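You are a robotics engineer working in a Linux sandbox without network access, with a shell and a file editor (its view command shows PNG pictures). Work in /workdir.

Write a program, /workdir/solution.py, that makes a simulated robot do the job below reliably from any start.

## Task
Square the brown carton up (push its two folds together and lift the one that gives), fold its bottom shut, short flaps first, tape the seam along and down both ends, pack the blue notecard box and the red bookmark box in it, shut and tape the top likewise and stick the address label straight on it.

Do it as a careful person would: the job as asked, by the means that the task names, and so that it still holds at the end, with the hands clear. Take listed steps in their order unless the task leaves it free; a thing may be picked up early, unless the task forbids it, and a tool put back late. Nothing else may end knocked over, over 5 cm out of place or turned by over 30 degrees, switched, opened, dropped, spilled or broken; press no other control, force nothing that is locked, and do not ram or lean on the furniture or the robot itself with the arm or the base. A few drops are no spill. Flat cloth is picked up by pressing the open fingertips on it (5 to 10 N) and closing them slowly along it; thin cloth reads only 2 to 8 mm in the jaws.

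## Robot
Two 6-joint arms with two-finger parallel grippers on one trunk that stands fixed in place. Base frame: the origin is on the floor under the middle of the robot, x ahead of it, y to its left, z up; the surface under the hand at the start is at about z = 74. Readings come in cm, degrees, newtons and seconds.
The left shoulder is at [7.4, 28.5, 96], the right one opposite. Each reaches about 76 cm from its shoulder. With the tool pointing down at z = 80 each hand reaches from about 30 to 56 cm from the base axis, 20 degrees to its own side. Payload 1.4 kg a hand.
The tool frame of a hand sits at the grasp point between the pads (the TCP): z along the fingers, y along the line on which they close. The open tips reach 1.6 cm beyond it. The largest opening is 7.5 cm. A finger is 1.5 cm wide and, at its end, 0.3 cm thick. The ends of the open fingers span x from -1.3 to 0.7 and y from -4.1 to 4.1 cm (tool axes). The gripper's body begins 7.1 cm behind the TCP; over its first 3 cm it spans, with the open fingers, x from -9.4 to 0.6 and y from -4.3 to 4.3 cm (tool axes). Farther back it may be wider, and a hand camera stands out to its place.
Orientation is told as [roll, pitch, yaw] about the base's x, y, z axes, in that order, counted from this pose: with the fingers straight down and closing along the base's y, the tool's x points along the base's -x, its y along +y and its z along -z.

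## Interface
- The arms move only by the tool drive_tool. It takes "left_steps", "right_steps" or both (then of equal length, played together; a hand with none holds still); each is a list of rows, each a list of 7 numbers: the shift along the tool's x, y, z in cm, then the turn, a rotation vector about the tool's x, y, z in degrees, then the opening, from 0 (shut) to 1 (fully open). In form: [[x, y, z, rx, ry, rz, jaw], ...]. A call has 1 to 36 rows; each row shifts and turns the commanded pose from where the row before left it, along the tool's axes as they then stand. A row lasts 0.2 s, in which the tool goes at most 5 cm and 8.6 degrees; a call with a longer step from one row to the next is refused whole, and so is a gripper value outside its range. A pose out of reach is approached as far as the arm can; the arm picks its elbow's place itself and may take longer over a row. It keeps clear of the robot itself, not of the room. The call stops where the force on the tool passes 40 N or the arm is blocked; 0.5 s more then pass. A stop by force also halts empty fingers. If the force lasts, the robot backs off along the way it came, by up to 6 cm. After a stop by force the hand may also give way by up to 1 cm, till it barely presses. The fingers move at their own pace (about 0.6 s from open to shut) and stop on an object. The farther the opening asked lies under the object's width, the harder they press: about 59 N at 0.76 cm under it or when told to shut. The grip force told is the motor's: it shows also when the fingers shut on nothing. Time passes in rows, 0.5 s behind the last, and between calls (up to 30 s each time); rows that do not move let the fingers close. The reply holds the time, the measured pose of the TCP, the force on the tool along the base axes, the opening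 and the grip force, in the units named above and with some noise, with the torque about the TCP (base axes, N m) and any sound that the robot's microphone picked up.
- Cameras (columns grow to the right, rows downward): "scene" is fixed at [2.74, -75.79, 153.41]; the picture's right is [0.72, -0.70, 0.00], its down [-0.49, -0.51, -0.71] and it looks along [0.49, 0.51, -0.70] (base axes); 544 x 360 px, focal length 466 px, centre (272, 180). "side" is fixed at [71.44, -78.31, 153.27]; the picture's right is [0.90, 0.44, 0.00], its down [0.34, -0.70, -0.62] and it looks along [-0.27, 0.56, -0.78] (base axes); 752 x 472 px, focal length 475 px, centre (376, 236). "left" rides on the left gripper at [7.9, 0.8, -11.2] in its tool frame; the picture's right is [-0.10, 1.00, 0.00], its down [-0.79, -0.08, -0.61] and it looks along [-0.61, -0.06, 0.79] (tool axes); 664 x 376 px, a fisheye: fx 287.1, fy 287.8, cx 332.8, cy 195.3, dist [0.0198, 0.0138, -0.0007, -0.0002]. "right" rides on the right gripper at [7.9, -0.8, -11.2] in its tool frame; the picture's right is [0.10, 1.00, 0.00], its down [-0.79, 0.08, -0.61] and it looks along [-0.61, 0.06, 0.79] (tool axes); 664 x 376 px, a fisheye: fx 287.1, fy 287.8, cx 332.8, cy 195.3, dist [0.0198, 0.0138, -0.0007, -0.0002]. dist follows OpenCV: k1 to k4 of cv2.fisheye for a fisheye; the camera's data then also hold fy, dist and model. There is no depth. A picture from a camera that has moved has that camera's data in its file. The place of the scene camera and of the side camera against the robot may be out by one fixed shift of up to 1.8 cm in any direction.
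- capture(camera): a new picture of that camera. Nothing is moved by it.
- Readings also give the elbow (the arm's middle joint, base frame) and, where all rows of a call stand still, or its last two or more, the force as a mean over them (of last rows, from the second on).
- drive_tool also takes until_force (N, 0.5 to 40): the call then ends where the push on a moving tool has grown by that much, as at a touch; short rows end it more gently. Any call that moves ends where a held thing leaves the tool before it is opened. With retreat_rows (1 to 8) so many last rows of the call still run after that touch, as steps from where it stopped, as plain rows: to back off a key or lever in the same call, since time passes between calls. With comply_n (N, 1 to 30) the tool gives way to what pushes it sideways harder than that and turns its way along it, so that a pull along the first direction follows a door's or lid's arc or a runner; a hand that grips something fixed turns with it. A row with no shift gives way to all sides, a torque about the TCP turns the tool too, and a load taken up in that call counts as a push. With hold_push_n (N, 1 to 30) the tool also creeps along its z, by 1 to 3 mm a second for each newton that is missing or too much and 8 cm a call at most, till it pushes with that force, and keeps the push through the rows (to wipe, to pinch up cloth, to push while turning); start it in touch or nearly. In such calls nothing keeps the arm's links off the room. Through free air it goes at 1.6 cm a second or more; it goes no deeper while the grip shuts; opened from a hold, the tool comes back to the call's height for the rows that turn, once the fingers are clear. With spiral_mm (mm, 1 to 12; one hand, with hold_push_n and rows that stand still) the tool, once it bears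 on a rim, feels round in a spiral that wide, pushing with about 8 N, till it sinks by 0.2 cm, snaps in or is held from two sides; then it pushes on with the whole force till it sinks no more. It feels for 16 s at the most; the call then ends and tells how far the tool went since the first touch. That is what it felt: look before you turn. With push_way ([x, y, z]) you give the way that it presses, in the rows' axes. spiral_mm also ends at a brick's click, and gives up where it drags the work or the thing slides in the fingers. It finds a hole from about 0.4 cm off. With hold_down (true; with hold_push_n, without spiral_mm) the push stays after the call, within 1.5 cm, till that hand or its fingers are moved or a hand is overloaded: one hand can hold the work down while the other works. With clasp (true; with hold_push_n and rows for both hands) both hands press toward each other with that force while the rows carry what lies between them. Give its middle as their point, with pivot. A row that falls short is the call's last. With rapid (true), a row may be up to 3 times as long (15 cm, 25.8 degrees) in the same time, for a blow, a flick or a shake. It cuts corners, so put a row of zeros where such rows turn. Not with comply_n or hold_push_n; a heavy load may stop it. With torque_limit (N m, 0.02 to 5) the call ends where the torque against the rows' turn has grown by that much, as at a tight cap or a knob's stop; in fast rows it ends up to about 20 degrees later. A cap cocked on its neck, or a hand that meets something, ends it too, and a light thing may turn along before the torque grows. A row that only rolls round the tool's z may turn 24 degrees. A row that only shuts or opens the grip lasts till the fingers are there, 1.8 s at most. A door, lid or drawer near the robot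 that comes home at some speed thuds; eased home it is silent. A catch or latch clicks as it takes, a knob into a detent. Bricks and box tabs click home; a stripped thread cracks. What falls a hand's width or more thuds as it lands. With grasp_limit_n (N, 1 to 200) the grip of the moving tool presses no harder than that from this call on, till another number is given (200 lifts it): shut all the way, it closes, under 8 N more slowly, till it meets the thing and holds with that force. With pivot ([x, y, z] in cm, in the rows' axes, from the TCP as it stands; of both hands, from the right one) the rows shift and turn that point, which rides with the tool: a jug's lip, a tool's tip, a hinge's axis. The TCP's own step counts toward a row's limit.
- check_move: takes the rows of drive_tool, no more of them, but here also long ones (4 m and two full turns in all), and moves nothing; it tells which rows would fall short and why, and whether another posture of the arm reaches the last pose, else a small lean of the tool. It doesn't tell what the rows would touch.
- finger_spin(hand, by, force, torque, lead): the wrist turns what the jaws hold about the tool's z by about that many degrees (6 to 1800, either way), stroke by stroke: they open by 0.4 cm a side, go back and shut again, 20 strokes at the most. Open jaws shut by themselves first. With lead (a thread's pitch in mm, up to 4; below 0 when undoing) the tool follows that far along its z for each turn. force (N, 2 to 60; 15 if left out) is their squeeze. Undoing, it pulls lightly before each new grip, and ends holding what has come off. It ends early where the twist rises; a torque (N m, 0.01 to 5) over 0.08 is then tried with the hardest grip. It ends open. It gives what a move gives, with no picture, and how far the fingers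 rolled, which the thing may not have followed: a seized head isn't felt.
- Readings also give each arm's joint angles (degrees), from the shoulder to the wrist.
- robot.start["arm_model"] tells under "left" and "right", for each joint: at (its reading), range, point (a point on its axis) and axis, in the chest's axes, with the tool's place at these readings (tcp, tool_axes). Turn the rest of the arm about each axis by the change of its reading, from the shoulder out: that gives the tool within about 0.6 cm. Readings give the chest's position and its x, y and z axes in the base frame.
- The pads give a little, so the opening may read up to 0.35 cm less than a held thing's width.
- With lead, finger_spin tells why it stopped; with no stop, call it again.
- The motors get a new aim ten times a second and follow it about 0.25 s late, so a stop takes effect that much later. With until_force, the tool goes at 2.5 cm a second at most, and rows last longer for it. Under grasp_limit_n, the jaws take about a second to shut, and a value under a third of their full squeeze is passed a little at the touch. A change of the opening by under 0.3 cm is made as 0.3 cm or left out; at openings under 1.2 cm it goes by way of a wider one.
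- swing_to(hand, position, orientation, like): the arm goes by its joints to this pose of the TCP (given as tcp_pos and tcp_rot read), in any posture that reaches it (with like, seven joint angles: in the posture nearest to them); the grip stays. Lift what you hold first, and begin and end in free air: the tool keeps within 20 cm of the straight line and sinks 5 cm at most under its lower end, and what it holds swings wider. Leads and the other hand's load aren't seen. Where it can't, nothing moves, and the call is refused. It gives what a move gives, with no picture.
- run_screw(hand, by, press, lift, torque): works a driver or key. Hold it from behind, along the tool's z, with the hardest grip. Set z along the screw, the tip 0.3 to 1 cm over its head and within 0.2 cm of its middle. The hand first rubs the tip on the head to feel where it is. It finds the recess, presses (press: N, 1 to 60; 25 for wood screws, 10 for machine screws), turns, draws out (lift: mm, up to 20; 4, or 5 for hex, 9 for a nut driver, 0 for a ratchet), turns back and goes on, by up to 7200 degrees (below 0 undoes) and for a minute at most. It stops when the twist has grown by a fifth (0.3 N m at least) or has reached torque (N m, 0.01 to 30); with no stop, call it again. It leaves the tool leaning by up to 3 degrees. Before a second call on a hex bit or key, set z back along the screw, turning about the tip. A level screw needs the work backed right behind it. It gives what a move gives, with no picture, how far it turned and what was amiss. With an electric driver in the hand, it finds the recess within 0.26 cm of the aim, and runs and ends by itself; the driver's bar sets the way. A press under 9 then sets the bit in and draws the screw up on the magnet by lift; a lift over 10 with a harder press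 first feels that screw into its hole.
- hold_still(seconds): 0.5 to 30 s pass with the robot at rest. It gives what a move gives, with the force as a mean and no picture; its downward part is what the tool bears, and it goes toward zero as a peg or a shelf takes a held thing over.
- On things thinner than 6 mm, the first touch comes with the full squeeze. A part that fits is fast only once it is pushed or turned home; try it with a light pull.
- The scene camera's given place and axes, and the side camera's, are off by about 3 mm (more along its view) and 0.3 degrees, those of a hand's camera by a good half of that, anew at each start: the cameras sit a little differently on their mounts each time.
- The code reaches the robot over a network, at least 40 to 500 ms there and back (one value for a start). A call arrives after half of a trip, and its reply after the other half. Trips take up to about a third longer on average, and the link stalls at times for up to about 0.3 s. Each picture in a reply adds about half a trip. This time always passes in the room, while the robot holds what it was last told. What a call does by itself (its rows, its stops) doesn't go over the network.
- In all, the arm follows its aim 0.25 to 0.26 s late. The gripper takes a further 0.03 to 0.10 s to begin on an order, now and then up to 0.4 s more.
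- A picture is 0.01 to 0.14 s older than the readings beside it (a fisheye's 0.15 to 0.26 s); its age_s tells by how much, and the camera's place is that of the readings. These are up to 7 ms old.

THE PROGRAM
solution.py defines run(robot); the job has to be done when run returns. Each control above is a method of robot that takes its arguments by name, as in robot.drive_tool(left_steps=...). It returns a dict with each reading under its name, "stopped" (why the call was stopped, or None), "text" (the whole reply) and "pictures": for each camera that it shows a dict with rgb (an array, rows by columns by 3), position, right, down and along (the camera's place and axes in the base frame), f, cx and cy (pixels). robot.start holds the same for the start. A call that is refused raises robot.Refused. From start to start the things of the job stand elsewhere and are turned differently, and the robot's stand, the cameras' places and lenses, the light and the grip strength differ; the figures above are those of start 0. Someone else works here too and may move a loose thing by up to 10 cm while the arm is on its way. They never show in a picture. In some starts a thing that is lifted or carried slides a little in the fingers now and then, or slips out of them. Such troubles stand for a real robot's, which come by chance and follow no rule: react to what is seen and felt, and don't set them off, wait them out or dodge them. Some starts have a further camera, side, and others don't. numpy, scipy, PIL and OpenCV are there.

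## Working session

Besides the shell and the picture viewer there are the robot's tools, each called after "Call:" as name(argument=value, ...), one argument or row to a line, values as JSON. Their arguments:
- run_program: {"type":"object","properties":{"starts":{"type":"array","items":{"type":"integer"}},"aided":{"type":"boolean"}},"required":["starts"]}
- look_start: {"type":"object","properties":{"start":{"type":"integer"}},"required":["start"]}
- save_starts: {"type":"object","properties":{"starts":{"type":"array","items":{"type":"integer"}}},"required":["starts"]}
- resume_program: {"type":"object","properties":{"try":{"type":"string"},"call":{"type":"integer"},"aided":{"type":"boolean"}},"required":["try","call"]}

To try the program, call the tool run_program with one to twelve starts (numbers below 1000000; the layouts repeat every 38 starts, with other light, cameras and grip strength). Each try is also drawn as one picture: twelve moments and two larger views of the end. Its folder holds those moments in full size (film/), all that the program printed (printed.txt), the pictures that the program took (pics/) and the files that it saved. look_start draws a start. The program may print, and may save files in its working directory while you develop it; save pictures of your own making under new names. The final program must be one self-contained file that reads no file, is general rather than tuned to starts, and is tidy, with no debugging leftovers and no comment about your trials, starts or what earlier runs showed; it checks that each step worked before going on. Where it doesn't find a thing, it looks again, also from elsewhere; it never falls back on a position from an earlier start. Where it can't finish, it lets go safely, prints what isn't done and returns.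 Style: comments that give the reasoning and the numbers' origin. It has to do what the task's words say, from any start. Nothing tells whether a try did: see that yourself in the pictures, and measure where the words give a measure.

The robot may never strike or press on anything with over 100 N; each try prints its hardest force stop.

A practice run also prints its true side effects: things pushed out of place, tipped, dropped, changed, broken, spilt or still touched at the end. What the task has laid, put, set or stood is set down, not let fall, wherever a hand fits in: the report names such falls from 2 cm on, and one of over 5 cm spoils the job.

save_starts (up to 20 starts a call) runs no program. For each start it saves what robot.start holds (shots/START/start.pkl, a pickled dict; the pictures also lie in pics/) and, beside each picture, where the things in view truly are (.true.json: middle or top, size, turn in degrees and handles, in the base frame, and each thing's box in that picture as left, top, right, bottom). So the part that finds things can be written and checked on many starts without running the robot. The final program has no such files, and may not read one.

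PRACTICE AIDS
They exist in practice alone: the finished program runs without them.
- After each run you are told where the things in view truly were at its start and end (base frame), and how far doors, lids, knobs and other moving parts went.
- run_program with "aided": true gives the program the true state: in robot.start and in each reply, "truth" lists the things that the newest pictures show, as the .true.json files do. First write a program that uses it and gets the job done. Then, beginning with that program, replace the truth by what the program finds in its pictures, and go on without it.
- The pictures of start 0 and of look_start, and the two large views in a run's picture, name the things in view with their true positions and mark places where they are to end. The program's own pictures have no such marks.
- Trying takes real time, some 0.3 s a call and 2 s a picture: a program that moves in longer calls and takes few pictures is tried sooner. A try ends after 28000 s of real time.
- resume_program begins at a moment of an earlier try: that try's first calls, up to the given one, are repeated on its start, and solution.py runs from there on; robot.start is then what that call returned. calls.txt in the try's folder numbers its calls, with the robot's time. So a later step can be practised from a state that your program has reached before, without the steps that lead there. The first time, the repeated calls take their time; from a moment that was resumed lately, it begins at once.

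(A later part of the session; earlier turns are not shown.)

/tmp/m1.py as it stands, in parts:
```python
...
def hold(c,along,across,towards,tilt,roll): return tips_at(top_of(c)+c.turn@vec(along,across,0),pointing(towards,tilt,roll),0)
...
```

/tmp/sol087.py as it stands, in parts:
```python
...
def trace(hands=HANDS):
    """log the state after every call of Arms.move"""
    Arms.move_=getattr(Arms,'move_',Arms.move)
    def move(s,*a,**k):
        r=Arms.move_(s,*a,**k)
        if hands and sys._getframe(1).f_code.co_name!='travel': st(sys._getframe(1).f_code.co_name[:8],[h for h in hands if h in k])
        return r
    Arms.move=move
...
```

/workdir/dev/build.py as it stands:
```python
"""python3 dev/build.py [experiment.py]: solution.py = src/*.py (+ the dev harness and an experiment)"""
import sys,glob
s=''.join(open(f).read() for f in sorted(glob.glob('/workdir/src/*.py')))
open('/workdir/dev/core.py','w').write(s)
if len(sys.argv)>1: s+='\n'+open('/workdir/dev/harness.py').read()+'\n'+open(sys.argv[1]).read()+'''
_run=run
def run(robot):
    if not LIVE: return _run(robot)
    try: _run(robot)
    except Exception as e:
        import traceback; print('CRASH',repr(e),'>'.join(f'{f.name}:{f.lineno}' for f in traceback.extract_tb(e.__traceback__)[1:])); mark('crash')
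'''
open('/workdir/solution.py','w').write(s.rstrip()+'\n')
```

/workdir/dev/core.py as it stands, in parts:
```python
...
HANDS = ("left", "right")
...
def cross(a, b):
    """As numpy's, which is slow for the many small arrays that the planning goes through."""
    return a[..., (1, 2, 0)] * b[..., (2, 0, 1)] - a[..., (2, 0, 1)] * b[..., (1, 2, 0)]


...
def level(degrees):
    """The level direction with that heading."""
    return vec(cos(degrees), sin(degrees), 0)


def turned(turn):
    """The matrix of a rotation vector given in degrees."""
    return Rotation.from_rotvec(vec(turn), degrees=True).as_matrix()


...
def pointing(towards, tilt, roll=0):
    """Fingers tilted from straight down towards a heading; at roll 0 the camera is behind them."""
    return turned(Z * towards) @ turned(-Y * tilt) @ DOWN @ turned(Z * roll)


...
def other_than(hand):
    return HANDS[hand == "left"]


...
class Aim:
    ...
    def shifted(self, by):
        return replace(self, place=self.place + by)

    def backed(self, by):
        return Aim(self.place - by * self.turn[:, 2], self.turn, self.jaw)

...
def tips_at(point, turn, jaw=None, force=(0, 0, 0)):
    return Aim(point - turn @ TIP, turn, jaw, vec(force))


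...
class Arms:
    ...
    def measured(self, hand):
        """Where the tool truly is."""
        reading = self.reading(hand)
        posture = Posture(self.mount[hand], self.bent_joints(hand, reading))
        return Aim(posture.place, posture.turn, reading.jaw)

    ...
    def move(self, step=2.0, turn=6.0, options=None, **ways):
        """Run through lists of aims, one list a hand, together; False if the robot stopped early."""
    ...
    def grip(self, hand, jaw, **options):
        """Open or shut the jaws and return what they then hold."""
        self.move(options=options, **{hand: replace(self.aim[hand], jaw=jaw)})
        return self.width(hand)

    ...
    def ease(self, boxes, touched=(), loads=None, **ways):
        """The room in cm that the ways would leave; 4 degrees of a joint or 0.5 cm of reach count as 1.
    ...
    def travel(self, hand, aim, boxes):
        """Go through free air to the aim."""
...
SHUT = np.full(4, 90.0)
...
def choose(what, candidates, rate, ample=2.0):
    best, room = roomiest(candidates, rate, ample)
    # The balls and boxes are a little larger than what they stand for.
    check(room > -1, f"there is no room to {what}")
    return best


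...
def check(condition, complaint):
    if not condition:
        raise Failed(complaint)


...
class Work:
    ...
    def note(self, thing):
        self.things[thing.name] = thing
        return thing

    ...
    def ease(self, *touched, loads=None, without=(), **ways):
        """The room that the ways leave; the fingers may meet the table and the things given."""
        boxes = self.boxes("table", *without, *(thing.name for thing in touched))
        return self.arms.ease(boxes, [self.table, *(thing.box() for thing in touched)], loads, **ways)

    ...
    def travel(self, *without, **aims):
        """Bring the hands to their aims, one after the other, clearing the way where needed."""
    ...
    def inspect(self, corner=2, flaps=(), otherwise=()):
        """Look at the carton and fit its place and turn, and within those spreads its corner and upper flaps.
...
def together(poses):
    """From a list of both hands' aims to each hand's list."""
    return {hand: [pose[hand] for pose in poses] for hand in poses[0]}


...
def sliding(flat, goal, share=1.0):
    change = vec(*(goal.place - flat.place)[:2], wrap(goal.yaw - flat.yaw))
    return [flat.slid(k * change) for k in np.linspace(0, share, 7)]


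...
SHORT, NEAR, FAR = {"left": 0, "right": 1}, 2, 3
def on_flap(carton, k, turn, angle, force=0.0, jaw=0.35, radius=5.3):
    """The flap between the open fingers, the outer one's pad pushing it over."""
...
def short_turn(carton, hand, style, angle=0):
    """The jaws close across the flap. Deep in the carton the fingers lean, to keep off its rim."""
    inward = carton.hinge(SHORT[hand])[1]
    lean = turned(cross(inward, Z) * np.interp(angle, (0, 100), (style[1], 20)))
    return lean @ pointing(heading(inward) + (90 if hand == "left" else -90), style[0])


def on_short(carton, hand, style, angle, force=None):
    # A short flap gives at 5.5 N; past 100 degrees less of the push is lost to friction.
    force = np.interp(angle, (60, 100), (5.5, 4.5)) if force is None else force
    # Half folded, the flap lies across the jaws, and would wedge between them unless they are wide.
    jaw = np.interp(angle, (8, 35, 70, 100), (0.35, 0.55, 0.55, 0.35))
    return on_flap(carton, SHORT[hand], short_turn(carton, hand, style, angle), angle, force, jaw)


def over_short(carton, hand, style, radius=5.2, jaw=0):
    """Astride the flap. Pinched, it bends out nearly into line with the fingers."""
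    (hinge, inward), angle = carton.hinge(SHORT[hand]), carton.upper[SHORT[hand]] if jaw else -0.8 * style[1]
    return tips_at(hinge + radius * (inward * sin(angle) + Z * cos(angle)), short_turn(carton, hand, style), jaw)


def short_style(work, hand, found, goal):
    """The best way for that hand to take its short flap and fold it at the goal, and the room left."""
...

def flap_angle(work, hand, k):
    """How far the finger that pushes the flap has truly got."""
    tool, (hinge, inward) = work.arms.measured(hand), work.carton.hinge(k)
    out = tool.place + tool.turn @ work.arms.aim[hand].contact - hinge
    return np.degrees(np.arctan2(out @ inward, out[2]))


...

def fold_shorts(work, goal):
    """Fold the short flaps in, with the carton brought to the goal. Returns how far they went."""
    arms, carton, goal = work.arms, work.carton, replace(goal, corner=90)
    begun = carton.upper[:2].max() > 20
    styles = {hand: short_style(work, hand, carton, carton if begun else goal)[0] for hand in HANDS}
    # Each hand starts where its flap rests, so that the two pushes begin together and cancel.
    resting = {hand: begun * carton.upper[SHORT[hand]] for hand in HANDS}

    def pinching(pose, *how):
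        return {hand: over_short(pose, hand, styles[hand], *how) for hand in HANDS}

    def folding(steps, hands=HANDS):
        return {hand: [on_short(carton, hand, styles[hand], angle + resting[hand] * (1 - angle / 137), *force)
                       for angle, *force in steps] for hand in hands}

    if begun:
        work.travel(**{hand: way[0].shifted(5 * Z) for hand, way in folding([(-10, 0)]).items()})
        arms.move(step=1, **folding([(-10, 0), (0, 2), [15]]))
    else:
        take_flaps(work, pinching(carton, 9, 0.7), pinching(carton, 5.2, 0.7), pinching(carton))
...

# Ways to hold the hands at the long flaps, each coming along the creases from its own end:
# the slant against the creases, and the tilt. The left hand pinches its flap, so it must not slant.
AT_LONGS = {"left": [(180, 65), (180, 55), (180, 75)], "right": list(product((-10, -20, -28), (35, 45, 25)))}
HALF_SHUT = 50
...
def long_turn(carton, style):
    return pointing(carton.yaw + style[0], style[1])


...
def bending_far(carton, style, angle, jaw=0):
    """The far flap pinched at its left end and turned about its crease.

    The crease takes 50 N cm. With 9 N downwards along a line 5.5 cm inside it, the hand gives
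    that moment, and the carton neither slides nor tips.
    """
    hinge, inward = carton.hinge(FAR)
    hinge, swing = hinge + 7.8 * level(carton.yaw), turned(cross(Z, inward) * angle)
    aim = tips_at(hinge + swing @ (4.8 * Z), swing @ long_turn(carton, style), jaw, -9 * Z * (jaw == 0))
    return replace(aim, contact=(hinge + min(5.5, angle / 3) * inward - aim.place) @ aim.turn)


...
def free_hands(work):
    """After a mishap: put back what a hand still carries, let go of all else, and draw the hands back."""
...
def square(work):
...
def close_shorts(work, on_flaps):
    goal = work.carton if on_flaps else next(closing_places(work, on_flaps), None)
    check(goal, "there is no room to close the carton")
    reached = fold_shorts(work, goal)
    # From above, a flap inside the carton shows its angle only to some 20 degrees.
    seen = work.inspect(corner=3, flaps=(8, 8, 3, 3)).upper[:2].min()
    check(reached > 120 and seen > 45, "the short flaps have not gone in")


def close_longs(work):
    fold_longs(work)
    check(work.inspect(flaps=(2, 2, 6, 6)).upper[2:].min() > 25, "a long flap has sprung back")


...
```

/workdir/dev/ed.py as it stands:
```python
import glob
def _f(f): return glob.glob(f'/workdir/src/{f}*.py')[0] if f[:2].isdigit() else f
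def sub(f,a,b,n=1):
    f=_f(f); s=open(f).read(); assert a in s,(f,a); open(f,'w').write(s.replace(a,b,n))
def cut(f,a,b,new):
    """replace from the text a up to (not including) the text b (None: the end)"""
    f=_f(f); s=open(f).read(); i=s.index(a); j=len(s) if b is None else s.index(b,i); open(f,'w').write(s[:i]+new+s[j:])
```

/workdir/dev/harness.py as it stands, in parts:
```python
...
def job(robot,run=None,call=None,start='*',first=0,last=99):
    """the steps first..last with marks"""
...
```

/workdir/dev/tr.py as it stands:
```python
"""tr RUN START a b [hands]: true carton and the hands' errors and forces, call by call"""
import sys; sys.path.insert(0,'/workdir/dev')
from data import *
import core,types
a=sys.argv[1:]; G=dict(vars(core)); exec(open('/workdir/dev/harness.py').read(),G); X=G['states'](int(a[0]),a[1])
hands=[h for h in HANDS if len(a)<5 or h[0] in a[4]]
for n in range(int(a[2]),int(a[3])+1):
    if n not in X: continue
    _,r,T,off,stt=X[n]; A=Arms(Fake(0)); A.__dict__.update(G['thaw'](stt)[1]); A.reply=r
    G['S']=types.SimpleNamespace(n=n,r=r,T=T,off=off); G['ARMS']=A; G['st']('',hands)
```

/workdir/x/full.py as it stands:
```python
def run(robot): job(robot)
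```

```bash
cd /workdir && PYTHONPATH=dev python3 - <<'E'
from ed import *
cut('65','def on_short(','def over_short(','''def on_short(carton, hand, style, angle, force=0.0):
    # Half folded, the flap lies across the jaws, and would wedge between them unless they are wide.
    jaw = np.interp(angle, (8, 35, 70, 100), (0.35, 0.55, 0.55, 0.35))
    return on_flap(carton, SHORT[hand], short_turn(carton, hand, style, angle), angle, force, jaw)


''')
cut('65','def flap_angle(','# Ways to hold the hands at the long flaps','''def take_shorts(work, goal, styles):
    """Pinch both short flaps, and by them slide the carton to the goal and make it square."""
    arms, found = work.arms, work.carton

    def pinching(pose, *how):
        return {hand: over_short(pose, hand, styles[hand], *how) for hand in HANDS}

    work.travel(**pinching(found, 9, 0.7))
    arms.move(step=1.5, **pinching(found, 5.2, 0.7))
    # Leaning fingers would tip the light carton, unless the upright ones already hold it.
    for hand in sorted(HANDS, key=lambda hand: styles[hand][1]):
        arms.move(**{hand: pinching(found)[hand]})
        check(0.05 < arms.grip(hand, 0) < 1, "the fingers have missed a flap")
    way = together([pinching(replace(pose, corner=corner))
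                    for pose, corner in zip(sliding(found, goal), np.linspace(found.corner, 90, 7))])
    arms.move(step=1, turn=3, **{hand: [aim.shifted(0.3 * Z) for aim in aims] + aims[-1:] for hand, aims in way.items()})
    trailing = np.mean([arms.measured(hand).tip - arms.aim[hand].tip for hand in HANDS], axis=0)
    work.note(replace(found, place=goal.place + trailing * (1, 1, 0), turn=goal.turn, corner=90))


def fold_short(work, hand, style):
    """Fold that hand's short flap, while the other hand pinches another flap and takes up the push.

    A flap springs back by 55 degrees, so it has to be folded as far as it goes, to 137. It gives at
    about 5.5 N. The soft arm trails a stiffer flap, and the finger would then slide down to the
    crease, so the force is corrected every 20 degrees.
    """
    arms, carton, other, k = work.arms, work.carton, other_than(hand), SHORT[hand]
    anchor, held, (hinge, inward) = arms.aim[other], arms.measured(other).tip, carton.hinge(k)

    def push(*way):
        arms.move(step=1, **{hand: list(way), other: [replace(anchor, force=-aim.force * (1, 1, 0)) for aim in way]})

    force, reached = 5.5, carton.upper[k]
    if not arms.aim[hand].jaw:
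        # Pinching jaws open under load, lest the tube spring out of square and block the flap.
        push(replace(arms.aim[hand], force=force * inward))
    for angle in (angle for angle in (20, 40, 60, 80, 100, 120, 140) if angle > carton.upper[k] + 5):
        push(*(on_short(carton, hand, style, angle - before, force) for before in (12, 0)))
        tool, moved = arms.measured(hand), (arms.measured(other).tip - held) * (1, 1, 0)
        out = tool.place + tool.turn @ arms.aim[hand].contact - hinge - moved
        reached = np.degrees(np.arctan2(out @ inward, out[2]))
        if reached < angle - 35:
            break
        force += 0.08 * (angle - reached) + 1.5 * (angle == 120)
    work.note(replace(carton, upper=np.where(np.arange(4) == k, max(reached - 55, carton.upper[k]), carton.upper)))
    push(*(on_short(carton, hand, style, min(reached, angle)) for angle in (120, 90, 60)),
         over_short(replace(carton, upper=np.zeros(4)), hand, style, 9, 0.35))
    arms.grip(other, 0.6)
    arms.move(**{other: arms.aim[other].backed(5)})
    check(reached > 120, "a short flap does not go in")


def at_long_end(carton, hand, hold, angle, jaw=0):
    """A long flap, at that angle, between the fingers at the hand's own end of it."""
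    (k, tilt, roll), away = hold, carton.yaw + 180 * (hand == "left")
    hinge, inward = carton.hinge(k)
    swing = turned(cross(Z, inward) * angle)
    return tips_at(hinge - 7.8 * level(away) + swing @ (4.8 * Z), swing @ pointing(away, tilt, roll), jaw)


def hold_by_long(work, hand, passing):
    """Hold the carton by a long flap, clear of the other hand's way."""
    carton = work.carton

    def taking(hold):
        on = at_long_end(carton, hand, hold, carton.upper[hold[0]], 0.7)
        return [on.backed(3).shifted(2 * Z), on]

    off, on = taking(choose("hold the carton", product((FAR, NEAR), (15, 35, 65, 55, 75), (0, 180)), lambda hold: min(
        work.ease(replace(carton, upper=SHUT), **{hand: aim, other_than(hand): passing}) for aim in taking(hold))))
    work.travel(**{hand: off, other_than(hand): passing[0]})
    work.arms.move(step=1.5, **{hand: on})
    check(0.05 < work.arms.grip(hand, 0) < 1, "the fingers have missed a flap")


def fold_shorts(work, goal):
    """Fold the short flaps in, unless they are. The first one then keeps the tube square for the second."""
    if work.carton.upper[:2].max() < 20:
        styles = {hand: short_style(work, hand, work.carton, replace(goal, corner=90))[0] for hand in HANDS}
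        take_shorts(work, goal, styles)
        fold_short(work, "left", styles["left"])
    for hand in HANDS:
        carton, resting = work.carton, work.carton.upper[SHORT[hand]]
        if resting < 65:
            style = short_style(work, hand, carton, carton)[0]
            way = [on_short(carton, hand, style, angle) for angle in (resting - 10, 70, 137)]
            hold_by_long(work, other_than(hand), [way[0].shifted(5 * Z), *way])
            work.arms.move(step=1.5, **{hand: way[0]})
            fold_short(work, hand, style)


''')
sub('65','AT_LONGS = {"left": [(180, 65), (180, 55), (180, 75)],','AT_LONGS = {"left": [(FAR, tilt, 0) for tilt in (65, 55, 75)],\n           ')
sub('65','''# Ways to hold the hands at the long flaps, each coming along the creases from its own end:
# the slant against the creases, and the tilt. The left hand pinches its flap, so it must not slant.''','''# Ways to hold the hands at the long flaps, each coming along the creases from its own end. The left
# one pinches its flap; the right one only pushes, so besides its tilt it may slant against the creases.''')
sub('65','''    hinge, inward = carton.hinge(FAR)
    hinge, swing = hinge + 7.8 * level(carton.yaw), turned(cross(Z, inward) * angle)
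    aim = tips_at(hinge + swing @ (4.8 * Z), swing @ long_turn(carton, style), jaw, -9 * Z * (jaw == 0))
    return replace(aim, contact=(hinge + min(5.5, angle / 3) * inward - aim.place) @ aim.turn)''','''    aim, (hinge, inward) = at_long_end(carton, "left", style, angle, jaw), carton.hinge(FAR)
    line = hinge + 7.8 * level(carton.yaw) + min(5.5, angle / 3) * inward
    return replace(aim, force=-9 * Z * (jaw == 0), contact=(line - aim.place) @ aim.turn)''')
cut('90','    reached = fold_shorts(work, goal)','def close_longs','''    try:
        fold_shorts(work, goal)
    except Failed as failure:
        print(f"Looking again: {failure}")
        free_hands(work)
    # From above, a flap inside the carton shows its angle only to some 20 degrees.
    felt, seen = work.carton.upper, work.inspect(corner=8, flaps=(8, 8, 3, 3)).upper
    upper = np.where(np.abs(seen - felt) < (35, 35, 0, 0), felt, seen)
    check(work.note(replace(work.carton, upper=upper)).upper[:2].min() > 65, "the short flaps have not gone in")


''')
E
cat > x/e.py <<'E'
def run(robot):
    trace(); job(robot,92,164,2,5,6)
E
python3 dev/build.py x/e.py && timeout 300 python3 dev/mock.py 2 | cut -c1-300;  python3 dev/build.py x/full.py && timeout 300 python3 dev/mock.py 2 8 | cut -c1-300; python3 dev/build.py x/e.py
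```

```text
2 ok 59c 405r 7p 1s
2 ok 331c 3050r 118p 21s
8 ok 351c 3184r 127p 15s
```

Call:
resume_program(
  try="092_start2",
  call=164,
  aided=true,
)

```text
start 2: the program ran to its end; ended at 453 s after 73 calls; force stops 0; side effects: none; picture: runs/093_start2/film.png
truly, at the start (base frame, cm): brown carton middle [41.3, -8.2, 74.2], turned -99.0 degrees; blue notecard box middle [36.7, 18.8, 75.6], turned -68.0 degrees; brown carton inside top [37.1, -7.6, 81.6], turned -99.0 degrees; red bookmark box middle [45.1, 33.5, 75.3], turned -93.0 degrees; address label middle [57.6, 18.1, 81.5], turned -97.0 degrees; brown carton front bottom flap middle [32.9, -6.9, 74.2], turned to 0.0 degrees (shut 90.0, open 0.0); brown carton left bottom flap middle [33.8, -3.8, 74.8], turned to 0.0 degrees (shut 90.0, open 0.0); brown carton back bottom flap middle [30.7, -21.3, 75.1], turned to 0.0 degrees (shut 90.0, open 0.0); brown carton left wall middle [41.8, -5.0, 74.8], turned to 2.0 degrees (shut 90.0, open 0.0); brown carton back wall middle [39.1, -22.6, 75.1], turned to 178.0 degrees (shut 90.0, open 0.0); brown carton right bottom flap middle [30.6, -24.6, 74.4], turned to -0.0 degrees (shut 90.0, open 0.0); brown carton right wall middle [38.6, -25.8, 74.4], turned to 2.0 degrees (shut 90.0, open 0.0); brown carton left top flap middle [49.8, -6.2, 74.8], turned to 0.0 degrees (shut 90.0, open 0.0); brown carton front top flap middle [49.7, -9.5, 74.2], turned to 0.0 degrees (shut 90.0, open 0.0); brown carton back top flap middle [47.5, -23.8, 75.1], turned to 0.0 degrees (shut 90.0, open 0.0); label feeder middle [61.1, 17.6, 77.7], turned -97.0 degrees
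truly, at the end (base frame, cm): brown carton middle [32.9, -22.2, 86.1], turned -54.0 degrees; blue notecard box middle [36.7, 18.8, 75.6], turned -68.0 degrees; red bookmark box middle [45.1, 33.5, 75.3], turned -93.0 degrees; address label middle [57.6, 18.1, 81.5], turned -97.0 degrees; brown carton front bottom flap middle [35.1, -20.6, 93.4], turned to 48.5 degrees (shut 90.0, open 0.0); brown carton left bottom flap middle [34.9, -12.4, 90.7], turned to 87.8 degrees (shut 90.0, open 0.0); brown carton back bottom flap middle [42.9, -15.4, 93.5], turned to 47.6 degrees (shut 90.0, open 0.0); brown carton left wall middle [32.8, -9.3, 86.1], turned to 88.6 degrees (shut 90.0, open 0.0); brown carton right bottom flap middle [43.1, -23.7, 90.7], turned to 87.8 degrees (shut 90.0, open 0.0); brown carton back wall middle [45.1, -13.8, 86.1], turned to 91.4 degrees (shut 90.0, open 0.0); brown carton right wall middle [45.2, -26.7, 86.1], turned to 88.6 degrees (shut 90.0, open 0.0); brown carton left top flap middle [32.8, -9.3, 78.0], turned to 0.0 degrees (shut 90.0, open 0.0); brown carton front top flap middle [32.9, -22.2, 77.6], turned to 0.6 degrees (shut 90.0, open 0.0); brown carton back top flap middle [45.1, -13.8, 77.6], turned to 0.7 degrees (shut 90.0, open 0.0); brown carton right top flap middle [45.2, -26.7, 78.0], turned to -0.0 degrees (shut 90.0, open 0.0); red tape gun middle [38.6, -54.7, 76.9], turned 30.0 degrees
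truly, parts that move: brown carton front bottom flap turns from 90 (shut) to 0 (open) degrees: 0 at the start, -0.7 to 90.3 on the way, 48.5 at the end; brown carton left bottom flap turns from 90 (shut) to 0 (open) degrees: 0 at the start, -18.6 to 145.9 on the way, 87.8 at the end; brown carton back bottom flap turns from 90 (shut) to 0 (open) degrees: 0 at the start, -24.2 to 89.1 on the way, 47.6 at the end; brown carton left wall turns from 90 (shut) to 0 (open) degrees: 2 at the start, 2 to 100.1 on the way, 88.6 at the end; brown carton back wall turns from 90 (shut) to 0 (open) degrees: 178 at the start, 79.9 to 178 on the way, 91.4 at the end; brown carton right bottom flap turns from 90 (shut) to 0 (open) degrees: -0 at the start, -0.2 to 144.3 on the way, 87.8 at the end; brown carton right wall turns from 90 (shut) to 0 (open) degrees: 2 at the start, 2 to 100.1 on the way, 88.6 at the end; brown carton left top flap turns from 90 (shut) to 0 (open) degrees: 0 at the start, 0 to 0 on the way, 0 at the end
```

```bash
cd /workdir; cut -c1-190 runs/093_start2/log.txt | head -44 | sed 's/ th90//; s/ T:[^ ]*//'
```

```text
#167 take_sho c[40.8 -18.7 86.1] hd128 dz0.00 sh69 B:0,-0,0,-8 L e[0.2 -0.1 -0.3] F[-0.3 0.5 0.9] w5.2 R e[-0.0 0.3 -0.1] F[0.0 -0.3 0.3] w5.2
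#168 take_sho c[40.6 -18.4 86.1] hd129 dz0.00 sh70 B:0,0,0,-8 R e[-0.0 0.2 -0.1] F[-0.1 -0.2 0.3] w0.2
#169 grip c[40.6 -18.4 86.1] hd129 dz0.00 sh70 B:0,0,0,-8 R e[-0.0 0.2 -0.1] F[-0.1 -0.2 0.3] w0.2
#170 take_sho c[40.7 -18.9 86.2] hd129 dz0.00 sh69 B:-19,1,0,-8 L e[-0.1 0.1 -0.4] F[0.1 0.0 0.8] w0.2
#171 grip c[40.7 -18.9 86.2] hd129 dz0.00 sh69 B:-18,1,0,-8 L e[-0.1 0.1 -0.4] F[0.1 0.0 0.8] w0.2
#172 take_sho c[40.7 -18.6 86.3] hd129 dz-0.01 sh88 B:-17,-0,0,-8 L e[-0.3 0.5 -0.3] F[0.5 -0.6 0.2] w0.2 R e[0.0 0.1 0.2] F[0.1 0.0 -0.6] w0.2
#173 push c[40.7 -18.6 86.3] hd130 dz-0.01 sh88 B:-17,0,0,-8 L e[-0.3 0.4 -0.4] F[3.8 -4.7 0.5] w0.2 R e[-0.0 0.3 0.1] F[-3.3 4.0 -0.4] w0.2
#174 push c[40.3 -18.4 86.4] hd131 dz0.02 sh88 B:25,1,0,-8 L e[-0.2 -0.1 -0.2] F[3.4 -3.8 -1.3] w3.3 R e[-0.1 0.4 -0.1] F[-3.3 3.4 0.4] w0.2
#175 push c[40.4 -18.8 86.2] hd130 dz0.00 sh88 B:37,1,0,-8 L e[-0.6 0.4 -0.3] F[3.3 -3.6 -3.4] w4.1 R e[-0.0 0.2 -0.1] F[-2.7 3.0 0.3] w0.2
#176 push c[40.4 -18.8 86.2] hd131 dz0.00 sh87 B:66,1,0,-8 L e[-0.5 0.1 -0.7] F[2.2 -2.1 -3.9] w4.1 R e[0.0 0.2 -0.1] F[-2.0 2.1 0.3] w0.2
#177 push c[40.4 -18.9 86.1] hd130 dz0.00 sh88 B:88,1,0,-8 L e[-0.6 0.2 -0.6] F[1.1 -0.7 -4.7] w3.6 R e[0.0 0.0 -0.1] F[-0.8 0.8 0.3] w0.2
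#178 push c[40.6 -18.9 86.1] hd130 dz0.00 sh88 B:88,1,0,-9 L e[-0.3 0.0 1.3] F[0.7 -0.9 -8.8] w2.5 R e[0.1 -0.1 -0.1] F[0.3 -0.5 0.3] w0.2
#179 push c[40.6 -18.9 86.1] hd130 dz0.00 sh88 B:140,0,0,-16 L e[-0.9 0.9 -0.8] F[-1.2 1.6 -5.5] w2.5 R e[0.1 -0.3 -0.1] F[1.8 -2.1 0.4] w0.2
#180 push c[40.6 -18.9 86.1] hd130 dz0.00 sh88 B:146,0,0,-12 L e[-0.5 0.3 0.3] F[-2.1 2.8 -6.3] w2.5 R e[0.1 -0.4 -0.1] F[3.0 -3.5 0.3] w0.2
#181 push c[40.8 -19.2 86.2] hd130 dz-0.00 sh87 B:82,1,0,-10 L e[0.3 -0.1 -0.1] F[-0.5 0.4 0.6] w2.6 R e[0.2 -0.3 -0.1] F[-0.5 0.5 0.5] w0.2
#182 grip c[40.6 -19.0 86.1] hd130 dz0.00 sh87 B:81,1,0,-10 R e[-0.0 -0.1 -0.1] F[-0.1 0.1 0.3] w4.5
#183 fold_sho c[40.6 -19.0 86.1] hd130 dz0.00 sh87 B:81,1,0,-10 R e[-0.1 -0.0 -0.4] F[-0.2 0.0 1.3] w4.5
#186 hold_by_ c[40.6 -19.0 86.1] hd130 dz0.00 sh87 B:81,1,0,-10 L e[0.3 0.0 0.4] F[0.1 -0.6 -0.8] w5.2
#187 grip c[40.7 -18.7 86.2] hd129 dz0.00 sh87 B:81,1,0,-0 L e[0.2 -0.2 0.3] F[-0.0 -0.0 -0.4] w0.2
#188 fold_sho c[40.7 -18.7 86.2] hd129 dz0.00 sh87 B:81,1,0,-0 R e[0.0 -0.0 -0.1] F[-0.1 -0.0 0.4] w2.6
#189 push c[40.6 -18.8 86.2] hd127 dz-0.01 sh87 B:81,22,-0,-0 L e[0.2 -0.3 0.3] F[3.1 -3.7 -0.1] w0.2 R e[-0.2 -0.5 -0.4] F[-3.3 4.9 -1.0] w3.3
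#190 push c[40.5 -18.7 86.2] hd127 dz-0.00 sh87 B:81,41,-0,-0 L e[0.1 -0.2 0.3] F[2.9 -3.3 -0.4] w0.2 R e[-0.0 -0.6 -0.4] F[-3.2 4.3 -2.6] w4.2
#191 push c[40.4 -18.6 86.2] hd127 dz0.00 sh87 B:81,63,-0,-0 L e[0.1 -0.2 0.3] F[2.1 -2.3 -0.5] w0.2 R e[0.0 -0.6 -0.4] F[-2.5 3.3 -4.1] w4.2
#192 push c[40.4 -18.6 86.2] hd127 dz0.00 sh87 B:81,84,-0,-0 L e[0.2 -0.1 0.3] F[0.7 -0.9 -0.4] w0.2 R e[0.2 -0.6 -0.3] F[-1.3 1.7 -5.5] w3.7
#193 push c[40.4 -18.6 86.2] hd127 dz0.00 sh87 B:81,115,-0,-0 L e[0.1 -0.2 0.3] F[-0.5 0.8 -0.5] w0.2 R e[0.3 -0.9 -0.9] F[-0.4 0.1 -3.6] w2.7
#194 push c[40.4 -18.6 86.2] hd127 dz0.00 sh87 B:81,136,-0,-1 L e[0.1 -0.1 0.3] F[-1.5 2.0 -0.6] w0.2 R e[0.5 -1.2 -0.6] F[0.7 -0.5 -3.2] w2.6
#195 push c[40.3 -18.5 86.2] hd128 dz0.00 sh87 B:81,144,-1,-1 L e[-0.1 -0.0 0.4] F[-2.2 3.2 -1.0] w0.2 R e[0.2 -0.7 0.4] F[2.9 -1.9 -6.1] w2.6
#196 push c[40.4 -18.5 86.2] hd127 dz0.00 sh87 B:81,104,-1,-0 L e[0.0 -0.0 0.3] F[0.4 -0.3 -0.7] w0.2 R e[-0.0 0.3 -0.0] F[-0.0 -0.5 0.2] w2.6
#197 grip c[40.4 -18.6 86.1] hd128 dz0.00 sh87 B:81,98,-1,-6 L e[0.1 -0.0 0.3] F[0.2 -0.3 -0.6] w4.5
#198 fold_sho c[40.4 -18.6 86.1] hd128 dz0.00 sh87 B:81,98,-1,-6 L e[0.2 -0.1 -0.2] F[-0.5 0.4 0.8] w4.5
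   #207 seen [40.3 -18.6 86.2] hd128 c93 [ 84  88  -1 -10] m0.99 | [40.4 -18.6 86.1] hd128 sh87 B:81,98,-1,-6
== 5 close_shorts: call 207 t=390 cpu=2
#210 fold_lon c[40.4 -18.6 86.1] hd128 dz0.00 sh87 B:81,98,-1,-6 L e[0.2 0.1 0.1] F[0.3 -0.7 -0.5] w5.2
#211 grip c[40.4 -18.6 86.2] hd128 dz0.00 sh87 B:81,92,-1,-9 L e[0.2 0.0 0.2] F[-0.2 -0.1 -0.1] w0.2
#212 fold_lon c[40.4 -18.6 86.2] hd128 dz0.00 sh87 B:97,98,-1,-9 R e[-0.7 -0.4 -0.2] F[1.0 0.6 -2.9] w7.5
#213 fold_lon c[40.4 -18.7 86.1] hd128 dz0.00 sh88 B:97,98,-1,50 L e[0.2 -0.2 0.1] F[-1.7 1.2 -8.2] w0.2
#214 fold_lon c[40.4 -18.7 86.1] hd128 dz0.00 sh88 B:85,89,-1,50 R e[-0.0 -0.1 0.1] F[0.1 0.3 -0.7] w7.5
#215 fold_lon c[40.4 -18.7 86.1] hd128 dz0.00 sh88 B:85,89,5,50 L e[-0.0 -0.4 0.1] F[-2.5 -0.2 -8.5] w0.2 R e[0.3 -0.0 0.2] F[1.1 1.1 -0.1] w7.5
#216 fold_lon c[40.5 -18.7 86.2] hd128 dz0.00 sh88 B:86,88,15,51 L e[0.0 -0.3 0.2] F[-5.7 -2.6 -8.4] w0.2 R e[0.5 -0.0 0.1] F[3.8 3.4 -0.8] w7.5
#217 fold_lon c[40.5 -18.8 86.2] hd128 dz-0.00 sh89 B:86,88,26,51 L e[-0.1 -0.4 0.2] F[-6.6 -3.7 -8.6] w0.3 R e[0.7 -0.1 -0.1] F[4.5 3.9 -1.1] w7.5
#218 fold_lon c[40.4 -18.9 86.1] hd128 dz0.00 sh89 B:87,88,41,51 L e[-0.1 -0.5 0.2] F[-6.1 -3.4 -8.6] w0.3 R e[0.6 -0.2 -0.0] F[4.3 4.0 -4.0] w7.5
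#219 fold_lon c[40.4 -18.9 86.1] hd128 dz0.00 sh89 B:88,88,60,51 L e[-0.1 -0.5 0.2] F[-5.0 -2.4 -8.6] w0.3 R e[0.9 0.0 -0.2] F[2.6 2.3 -4.0] w7.5
#220 fold_lon c[40.3 -19.0 86.1] hd128 dz0.00 sh90 B:88,87,58,50 L e[0.1 -0.1 0.1] F[-0.8 0.6 0.3] w0.2 R e[0.6 -0.2 -0.3] F[-1.3 -0.3 -8.7] w7.5
#221 fold_lon c[40.3 -19.0 86.1] hd128 dz0.00 sh90 B:88,87,58,50 L e[0.2 -0.1 0.2] F[-1.0 0.7 0.3] w2.2
```

```bash
cd /workdir; cat dev/gunhist.py | head -20; python3 dev/gunhist.py 92 56 263 0 | cut -c1-170 | head -40;  python3 dev/gunhist.py 92 505 633 8 | cut -c1-170 | head -30
```

```text
"""gunhist RUN from to [start]: the roller against the carton, call by call"""
import sys; sys.path.insert(0,'/workdir/dev')
src=open('/workdir/solution.py').read(); G={'__name__':'sol'}; sys.modules['sol']=type(sys)('sol'); exec(compile(src,'solution','exec'),G); globals().update({k:v for k,v in G.items() if k!='__name__'})
from data import Fake
a=sys.argv[1:]; X=states(int(a[0]),a[3] if len(a)>3 else '*'); f=Fake(0); f.Refused=None
for n in range(int(a[1]),int(a[2])+1):
    if n not in X: continue
    S=G['S']=Spy(f); S.n,S.r,S.T,S.off,stt=X[n]; A=G['ARMS']=Arms(f); A.__dict__.update(thaw(stt)[1]); A.reply=S.r
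    if 'drive' not in str(S.r.get('text','drive')): continue
    c,d,_,u=tframe(); d=d*np.sign(d[1]); F=np.c_[d,np.cross(Z,d),Z]; o=f'#{n}'
    for tool in (A.aim['right'],A.measured('right')):
        k=TAPING.held(GUN,tool); r=k.place+k.turn@ROLLER
        o+=' | '+f1((r-c-4.97*Z)@F)+f' lean{np.degrees(np.arctan2(-k.turn[:,0]@d,-k.turn[2,0])):.0f}'
    t=S.T['red tape gun']; print(o,'true-bel',f1((vec(t['centre'])+S.off-k.place)@F),'F',f1((push('right')-4.3*Z)@F),S.r.get('heard') or '',A.joints('right').round())
#56 | [-9.5 34.8 10.3] lean-46 | [-9.5 34.8 10.3] lean-46 true-bel [-3.5 -42.6 -17.4] F [-0.1 0.1 -4.1]  [-50. -20. 125.  75.  -0.   0.]
#57 | [-36.1 -0.6 -4.3] lean44 | [-36.2 -0.4 -4.1] lean44 true-bel [9.7 -6.2 -6.8] F [0.1 -0.3 -5.1]  [-48.  49.  61.  62.  17. -58.]
#58 | [-36.1 -0.6 -4.3] lean44 | [-36.1 -0.4 -4.1] lean44 true-bel [9.7 -6.2 -6.8] F [0.1 -0.3 -5.2]  [-48.  49.  61.  62.  17. -58.]
#59 | [-36.1 -0.6 -4.3] lean44 | [-36.1 -0.4 -4.1] lean44 true-bel [9.7 -6.2 -6.8] F [0.1 -0.3 -5.2]  [-48.  49.  61.  62.  17. -58.]
#60 | [-36.1 -0.6 -4.3] lean44 | [-36.1 -0.4 -4.1] lean44 true-bel [9.7 -6.2 -6.8] F [0.1 -0.3 -5.2]  [-48.  49.  61.  62.  17. -58.]
#61 | [-36.1 -0.6 -4.3] lean44 | [-36.1 -0.4 -4.1] lean44 true-bel [9.7 -6.2 -6.8] F [0.1 -0.3 -5.2]  [-48.  49.  61.  62.  17. -58.]
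#62 | [-9.6 34.9 10.4] lean-46 | [-9.4 34.7 10.4] lean-46 true-bel [-3.6 -42.5 -17.5] F [-0.4 0.3 -5.7]  [-50. -20. 125.  75.   0.   0.]
#63 | [-9.6 34.9 10.4] lean-46 | [-9.4 34.7 10.4] lean-46 true-bel [-3.6 -42.5 -17.5] F [-0.4 0.3 -5.7]  [-50. -20. 125.  75.   0.   0.]
#64 | [-9.6 34.9 10.4] lean-46 | [-9.4 34.7 10.4] lean-46 true-bel [-3.6 -42.5 -17.5] F [-0.4 0.3 -5.7]  [-50. -20. 125.  75.   0.   0.]
#65 | [-9.6 34.9 10.4] lean-46 | [-9.4 34.7 10.4] lean-46 true-bel [-3.6 -42.5 -17.5] F [-0.4 0.3 -5.7]  [-50. -20. 125.  75.   0.   0.]
#66 | [-9.6 34.9 10.4] lean-46 | [-9.4 34.7 10.4] lean-46 true-bel [-3.6 -42.5 -17.5] F [-0.4 0.3 -5.5]  [-50. -20. 125.  75.   0.   0.]
#67 | [-9.6 34.9 10.4] lean-46 | [-9.4 34.7 10.4] lean-46 true-bel [-3.6 -42.5 -17.5] F [-0.4 0.3 -5.5]  [-50. -20. 125.  75.   0.   0.]
#68 | [-9.6 34.9 10.4] lean-46 | [-9.4 34.7 10.4] lean-46 true-bel [-3.6 -42.5 -17.5] F [-0.4 0.3 -5.5]  [-50. -20. 125.  75.   0.   0.]
#69 | [-9.6 34.9 10.4] lean-46 | [-9.4 34.7 10.4] lean-46 true-bel [-3.6 -42.5 -17.5] F [-0.4 0.3 -5.4]  [-50. -20. 125.  75.   0.   0.]
#70 | [-9.6 34.9 10.4] lean-46 | [-9.4 34.7 10.4] lean-46 true-bel [-3.6 -42.5 -17.5] F [-0.4 0.3 -5.4]  [-50. -20. 125.  75.   0.   0.]
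#71 | [-9.6 34.9 10.4] lean-46 | [-9.4 34.7 10.4] lean-46 true-bel [-3.6 -42.5 -17.5] F [-0.4 0.3 -5.4]  [-50. -20. 125.  75.   0.   0.]
#72 | [-9.6 34.9 10.4] lean-46 | [-9.4 34.7 10.4] lean-46 true-bel [-3.6 -42.5 -17.5] F [-0.4 0.2 -5.4]  [-50. -20. 125.  75.   0.   0.]
#73 | [-9.6 34.9 10.4] lean-46 | [-9.4 34.7 10.4] lean-46 true-bel [-3.6 -42.5 -17.5] F [-0.4 0.2 -5.4]  [-50. -20. 125.  75.   0.   0.]
#74 | [-9.6 34.9 10.4] lean-46 | [-9.4 34.7 10.4] lean-46 true-bel [-3.6 -42.5 -17.5] F [-0.4 0.2 -5.4]  [-50. -20. 125.  75.   0.   0.]
#75 | [-9.6 34.9 10.4] lean-46 | [-9.4 34.7 10.4] lean-47 true-bel [-3.6 -42.5 -17.5] F [-0.4 0.2 -5.3]  [-50. -20. 125.  75.   0.   0.]
#76 | [-9.6 34.9 10.4] lean-46 | [-9.4 34.7 10.4] lean-47 true-bel [-3.6 -42.5 -17.5] F [-0.4 0.2 -5.3]  [-50. -20. 125.  75.   0.   0.]
#77 | [-9.6 34.9 10.4] lean-46 | [-9.4 34.7 10.4] lean-47 true-bel [-3.6 -42.5 -17.5] F [-0.4 0.2 -5.3]  [-50. -20. 125.  75.   0.   0.]
#78 | [-9.6 34.9 10.4] lean-46 | [-9.4 34.7 10.4] lean-47 true-bel [-3.6 -42.5 -17.5] F [-0.4 0.2 -5.3]  [-50. -20. 125.  75.   0.   0.]
#79 | [-9.6 34.9 10.4] lean-46 | [-9.4 34.7 10.4] lean-47 true-bel [-3.6 -42.5 -17.5] F [-0.4 0.2 -5.3]  [-50. -20. 125.  75.   0.   0.]
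#80 | [-9.6 34.9 10.4] lean-46 | [-9.4 34.7 10.4] lean-47 true-bel [-3.6 -42.5 -17.5] F [-0.4 0.2 -5.2]  [-50. -20. 125.  75.   0.   0.]
#81 | [-9.6 34.9 10.4] lean-46 | [-9.4 34.7 10.4] lean-47 true-bel [-3.6 -42.5 -17.5] F [-0.4 0.2 -5.2]  [-50. -20. 125.  75.   0.   0.]
#82 | [-9.6 34.9 10.4] lean-46 | [-9.4 34.7 10.4] lean-47 true-bel [-3.6 -42.5 -17.5] F [-0.4 0.2 -5.2]  [-50. -20. 125.  75.   0.   0.]
#83 | [-9.6 34.9 10.4] lean-46 | [-9.4 34.7 10.4] lean-47 true-bel [-3.6 -42.5 -17.5] F [-0.4 0.2 -5.2]  [-50. -20. 125.  75.   0.   0.]
#84 | [-9.6 34.9 10.4] lean-46 | [-9.4 34.7 10.4] lean-47 true-bel [-3.6 -42.5 -17.5] F [-0.4 0.2 -5.2]  [-50. -20. 125.  75.   0.   0.]
#85 | [-9.6 34.9 10.4] lean-46 | [-9.4 34.8 10.4] lean-47 true-bel [-3.6 -42.6 -17.4] F [-0.4 0.2 -4.9]  [-50. -20. 125.  75.   0.   0.]
#86 | [-9.6 34.9 10.4] lean-46 | [-9.4 34.8 10.4] lean-47 true-bel [-3.6 -42.6 -17.4] F [-0.4 0.2 -4.9]  [-50. -20. 125.  75.   0.   0.]
#87 | [-9.6 34.9 10.4] lean-46 | [-9.4 34.8 10.4] lean-47 true-bel [-3.6 -42.6 -17.4] F [-0.4 0.2 -4.9]  [-50. -20. 125.  75.   0.   0.]
#88 | [-9.6 34.9 10.4] lean-46 | [-9.4 34.8 10.4] lean-47 true-bel [-3.6 -42.6 -17.4] F [-0.4 0.1 -4.9]  [-50. -20. 125.  75.   0.   0.]
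#89 | [-18.4 16.8 14.2] lean26 | [-18.1 17.0 14.2] lean25 true-bel [-3.0 -23.5 -25.7] F [-0.3 -0.3 -4.3]  [-25.   6.  84.  75. -18.  -6.]
#90 | [-18.4 16.8 14.2] lean26 | [-18.1 17.0 14.1] lean25 true-bel [-3.1 -23.5 -25.7] F [-0.4 -0.3 -4.3]  [-25.   6.  84.  75. -18.  -6.]
#91 | [-18.4 16.8 14.2] lean26 | [-18.1 17.0 14.1] lean25 true-bel [-3.1 -23.5 -25.7] F [-0.4 -0.3 -4.3]  [-25.   6.  84.  75. -18.  -6.]
#92 | [-19.6 -15.1 11.3] lean59 | [-19.6 -15.0 11.3] lean58 true-bel [-11.9 -10.7 -24.1] F [0.1 -0.4 -4.4]  [-26. -26. 147.  -3.  31. -86.]
#93 | [-19.6 -15.1 11.3] lean59 | [-19.6 -15.0 11.3] lean58 true-bel [-11.9 -10.7 -24.1] F [0.0 -0.3 -4.4]  [-26. -26. 147.  -3.  31. -86.]
#94 | [-19.6 -15.1 11.3] lean59 | [-19.6 -15.0 11.3] lean58 true-bel [-11.9 -10.7 -24.1] F [0.0 -0.3 -4.4]  [-26. -26. 147.  -3.  31. -86.]
#95 | [6.8 33.6 18.1] lean-19 | [7.0 33.5 18.0] lean-19 true-bel [-26.0 -37.4 -21.2] F [-1.2 0.5 -3.7]  [-24. -12. 130.  48.  70.  -1.]
#505 | [-18.7 21.5 8.2] lean65 | [-18.8 21.5 8.1] lean65 true-bel [-22.2 15.0 -23.7] F [0.3 0.3 -3.8]  [   3.  -23.  118.   59.   19. -100.]
#506 | [-18.7 21.5 8.2] lean65 | [-18.8 21.5 8.1] lean65 true-bel [-22.2 15.0 -23.7] F [0.3 0.3 -3.7]  [   3.  -23.  118.   59.   19. -100.]
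#507 | [-18.8 21.4 8.2] lean65 | [-18.9 21.5 8.1] lean65 true-bel [-22.2 15.0 -23.7] F [0.3 0.3 -3.7]  [   3.  -23.  118.   59.   19. -100.]
#508 | [-5.8 9.2 6.9] lean-79 | [-5.7 9.1 6.9] lean-79 true-bel [-15.5 9.0 -14.8] F [-0.1 0.6 -3.9]  [-39.  22.  92.  58.  16.  43.]
#509 | [-36.7 12.1 2.9] lean90 | [-36.5 11.9 2.9] lean89 true-bel [-0.9 4.7 -10.0] F [-0.1 0.3 -4.2]  [-54.  38.  83.  58.  15.  95.]
#510 | [-36.7 12.1 2.9] lean90 | [-36.5 11.9 3.0] lean90 true-bel [-0.9 4.7 -10.0] F [-0.1 0.3 -4.2]  [-54.  38.  83.  58.  15.  95.]
#511 | [-36.7 12.1 2.9] lean90 | [-36.5 11.9 3.0] lean90 true-bel [-0.9 4.7 -10.0] F [-0.1 0.3 -4.2]  [-54.  38.  83.  58.  15.  95.]
#512 | [-36.7 12.1 2.9] lean90 | [-36.5 11.9 3.0] lean90 true-bel [-0.9 4.7 -10.0] F [-0.1 0.3 -4.2]  [-54.  38.  83.  58.  15.  95.]
#513 | [-36.7 12.1 2.9] lean90 | [-36.5 11.9 3.0] lean90 true-bel [-0.9 4.7 -10.0] F [-0.1 0.3 -4.2]  [-54.  38.  83.  58.  15.  95.]
#514 | [-37.3 16.7 -2.1] lean90 | [-37.3 16.4 -2.1] lean89 true-bel [0.4 -0.0 -5.0] F [0.2 0.6 -4.0]  [-60.  47.  80.  55.  15.  86.]
#515 | [-37.3 16.7 -7.1] lean90 | [-37.4 16.6 -7.0] lean89 true-bel [0.4 -0.2 -0.1] F [0.1 0.1 -4.4]  [-60.  52.  82.  47.  15.  86.]
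#516 | [-37.3 16.7 -7.1] lean90 | [-37.4 16.6 -7.0] lean89 true-bel [0.4 -0.2 -0.1] F [0.1 0.1 -4.4]  [-60.  52.  82.  47.  15.  86.]
#517 | [-37.3 16.7 -7.1] lean90 | [-37.4 16.6 -7.0] lean89 true-bel [0.4 -0.2 -0.1] F [0.1 0.1 -4.4]  [-60.  52.  82.  47.  15.  86.]
#518 | [-37.3 16.7 -7.1] lean90 | [-37.4 16.6 -7.0] lean89 true-bel [0.4 -0.2 -0.1] F [0.1 0.1 -4.4]  [-60.  52.  82.  47.  15.  86.]
#519 | [-37.3 16.7 -7.1] lean90 | [-37.4 16.6 -7.0] lean89 true-bel [0.4 -0.2 -0.1] F [0.1 0.1 -4.4]  [-60.  52.  82.  47.  15.  86.]
#520 | [-37.3 16.7 -7.1] lean90 | [-37.4 16.6 -7.0] lean89 true-bel [0.4 -0.2 -0.1] F [0.1 0.1 -4.4]  [-60.  52.  82.  47.  15.  86.]
#521 | [-37.3 16.6 -7.1] lean90 | [-37.5 16.6 -7.0] lean89 true-bel [0.4 -0.2 -0.1] F [0.1 0.1 -4.4]  [-60.  52.  82.  47.  15.  86.]
#522 | [-37.5 16.6 -7.0] lean89 | [-37.5 16.5 -7.0] lean91 true-bel [0.5 -0.2 -0.1] F [0.1 0.2 -4.1]  [-60.  52.  82.  47.  15.  86.]
#523 | [-37.3 17.9 0.9] lean89 | [-37.3 17.7 0.6] lean92 true-bel [0.2 -1.3 -7.7] F [0.2 0.7 -3.1]  [-61.  45.  76.  60.  15.  85.]
#524 | [-37.3 17.9 0.9] lean89 | [-37.4 17.7 0.6] lean91 true-bel [0.3 -1.3 -7.7] F [0.2 0.7 -3.2]  [-61.  45.  76.  60.  15.  85.]
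#525 | [18.7 35.1 6.6] lean-74 | [18.5 34.9 6.6] lean-74 true-bel [-35.3 -10.1 -17.5] F [0.1 0.3 -3.9]  [-50. -20. 125.  75.   0.   0.]
#526 | [18.7 35.1 6.6] lean-74 | [18.5 35.0 6.6] lean-74 true-bel [-35.3 -10.1 -17.6] F [0.1 0.2 -4.0]  [-50. -20. 125.  75.   0.   0.]
#527 | [18.7 35.1 6.6] lean-74 | [18.5 35.0 6.6] lean-74 true-bel [-35.3 -10.1 -17.6] F [0.1 0.2 -4.0]  [-50. -20. 125.  75.   0.   0.]
#528 | [18.7 35.1 6.6] lean-74 | [18.5 35.0 6.6] lean-74 true-bel [-35.3 -10.1 -17.6] F [0.1 0.2 -4.0]  [-50. -20. 125.  75.   0.   0.]
#529 | [17.3 19.0 9.9] lean-63 | [17.4 19.2 10.1] lean-63 true-bel [-33.2 12.7 -20.6] F [0.2 -1.0 -5.4]  [ -9.  -3. 106.  60.  28.  10.]
#530 | [17.3 19.0 9.9] lean-63 | [17.4 19.2 10.1] lean-63 true-bel [-33.2 12.7 -20.6] F [0.2 -1.0 -5.4]  [ -9.  -3. 106.  60.  28.  10.]
#531 | [17.3 19.0 9.9] lean-63 | [17.4 19.2 10.1] lean-63 true-bel [-33.2 12.7 -20.6] F [0.2 -1.0 -5.4]  [ -9.  -3. 106.  60.  28.  10.]
#532 | [17.3 19.0 9.9] lean-63 | [17.4 19.2 10.1] lean-63 true-bel [-33.2 12.7 -20.6] F [0.2 -1.0 -5.4]  [ -9.  -3. 106.  60.  28.  10.]
#533 | [17.3 19.0 9.9] lean-63 | [17.4 19.2 10.1] lean-63 true-bel [-33.2 12.7 -20.6] F [0.2 -1.0 -5.4]  [ -9.  -3. 106.  60.  28.  10.]
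#534 | [17.3 19.0 9.9] lean-63 | [17.4 19.2 10.1] lean-63 true-bel [-33.2 12.7 -20.6] F [0.2 -1.0 -5.4]  [ -9.  -3. 106.  60.  28.  10.]Traceback (most recent call last):
  File "/workdir/dev/gunhist.py", line 14, in <module>
    t=S.T['red tape gun']; print(o,'true-bel',f1((vec(t['centre'])+S.off-k.place)@F),'F',f1((push('right')-4.3*Z)@F),S.r.get('heard') or '',A.joints('right').round())
                           ~~~~~^^^^^^^^^^^^^^^^^^^^^^^^^^^^^^^^^^^^^^^^^^^^^^^^^^^^^^^^^^^^^^^^^^^^^^^^^^^^^^^^^^^^^^^^^^^^^^^^^^^^^^^^^^^^^^^^^^^^^^^^^^^^^^^^^^^^^^
BrokenPipeError: [Errno 32] Broken pipe
Exception ignored on flushing sys.stdout:
BrokenPipeError: [Errno 32] Broken pipe
```

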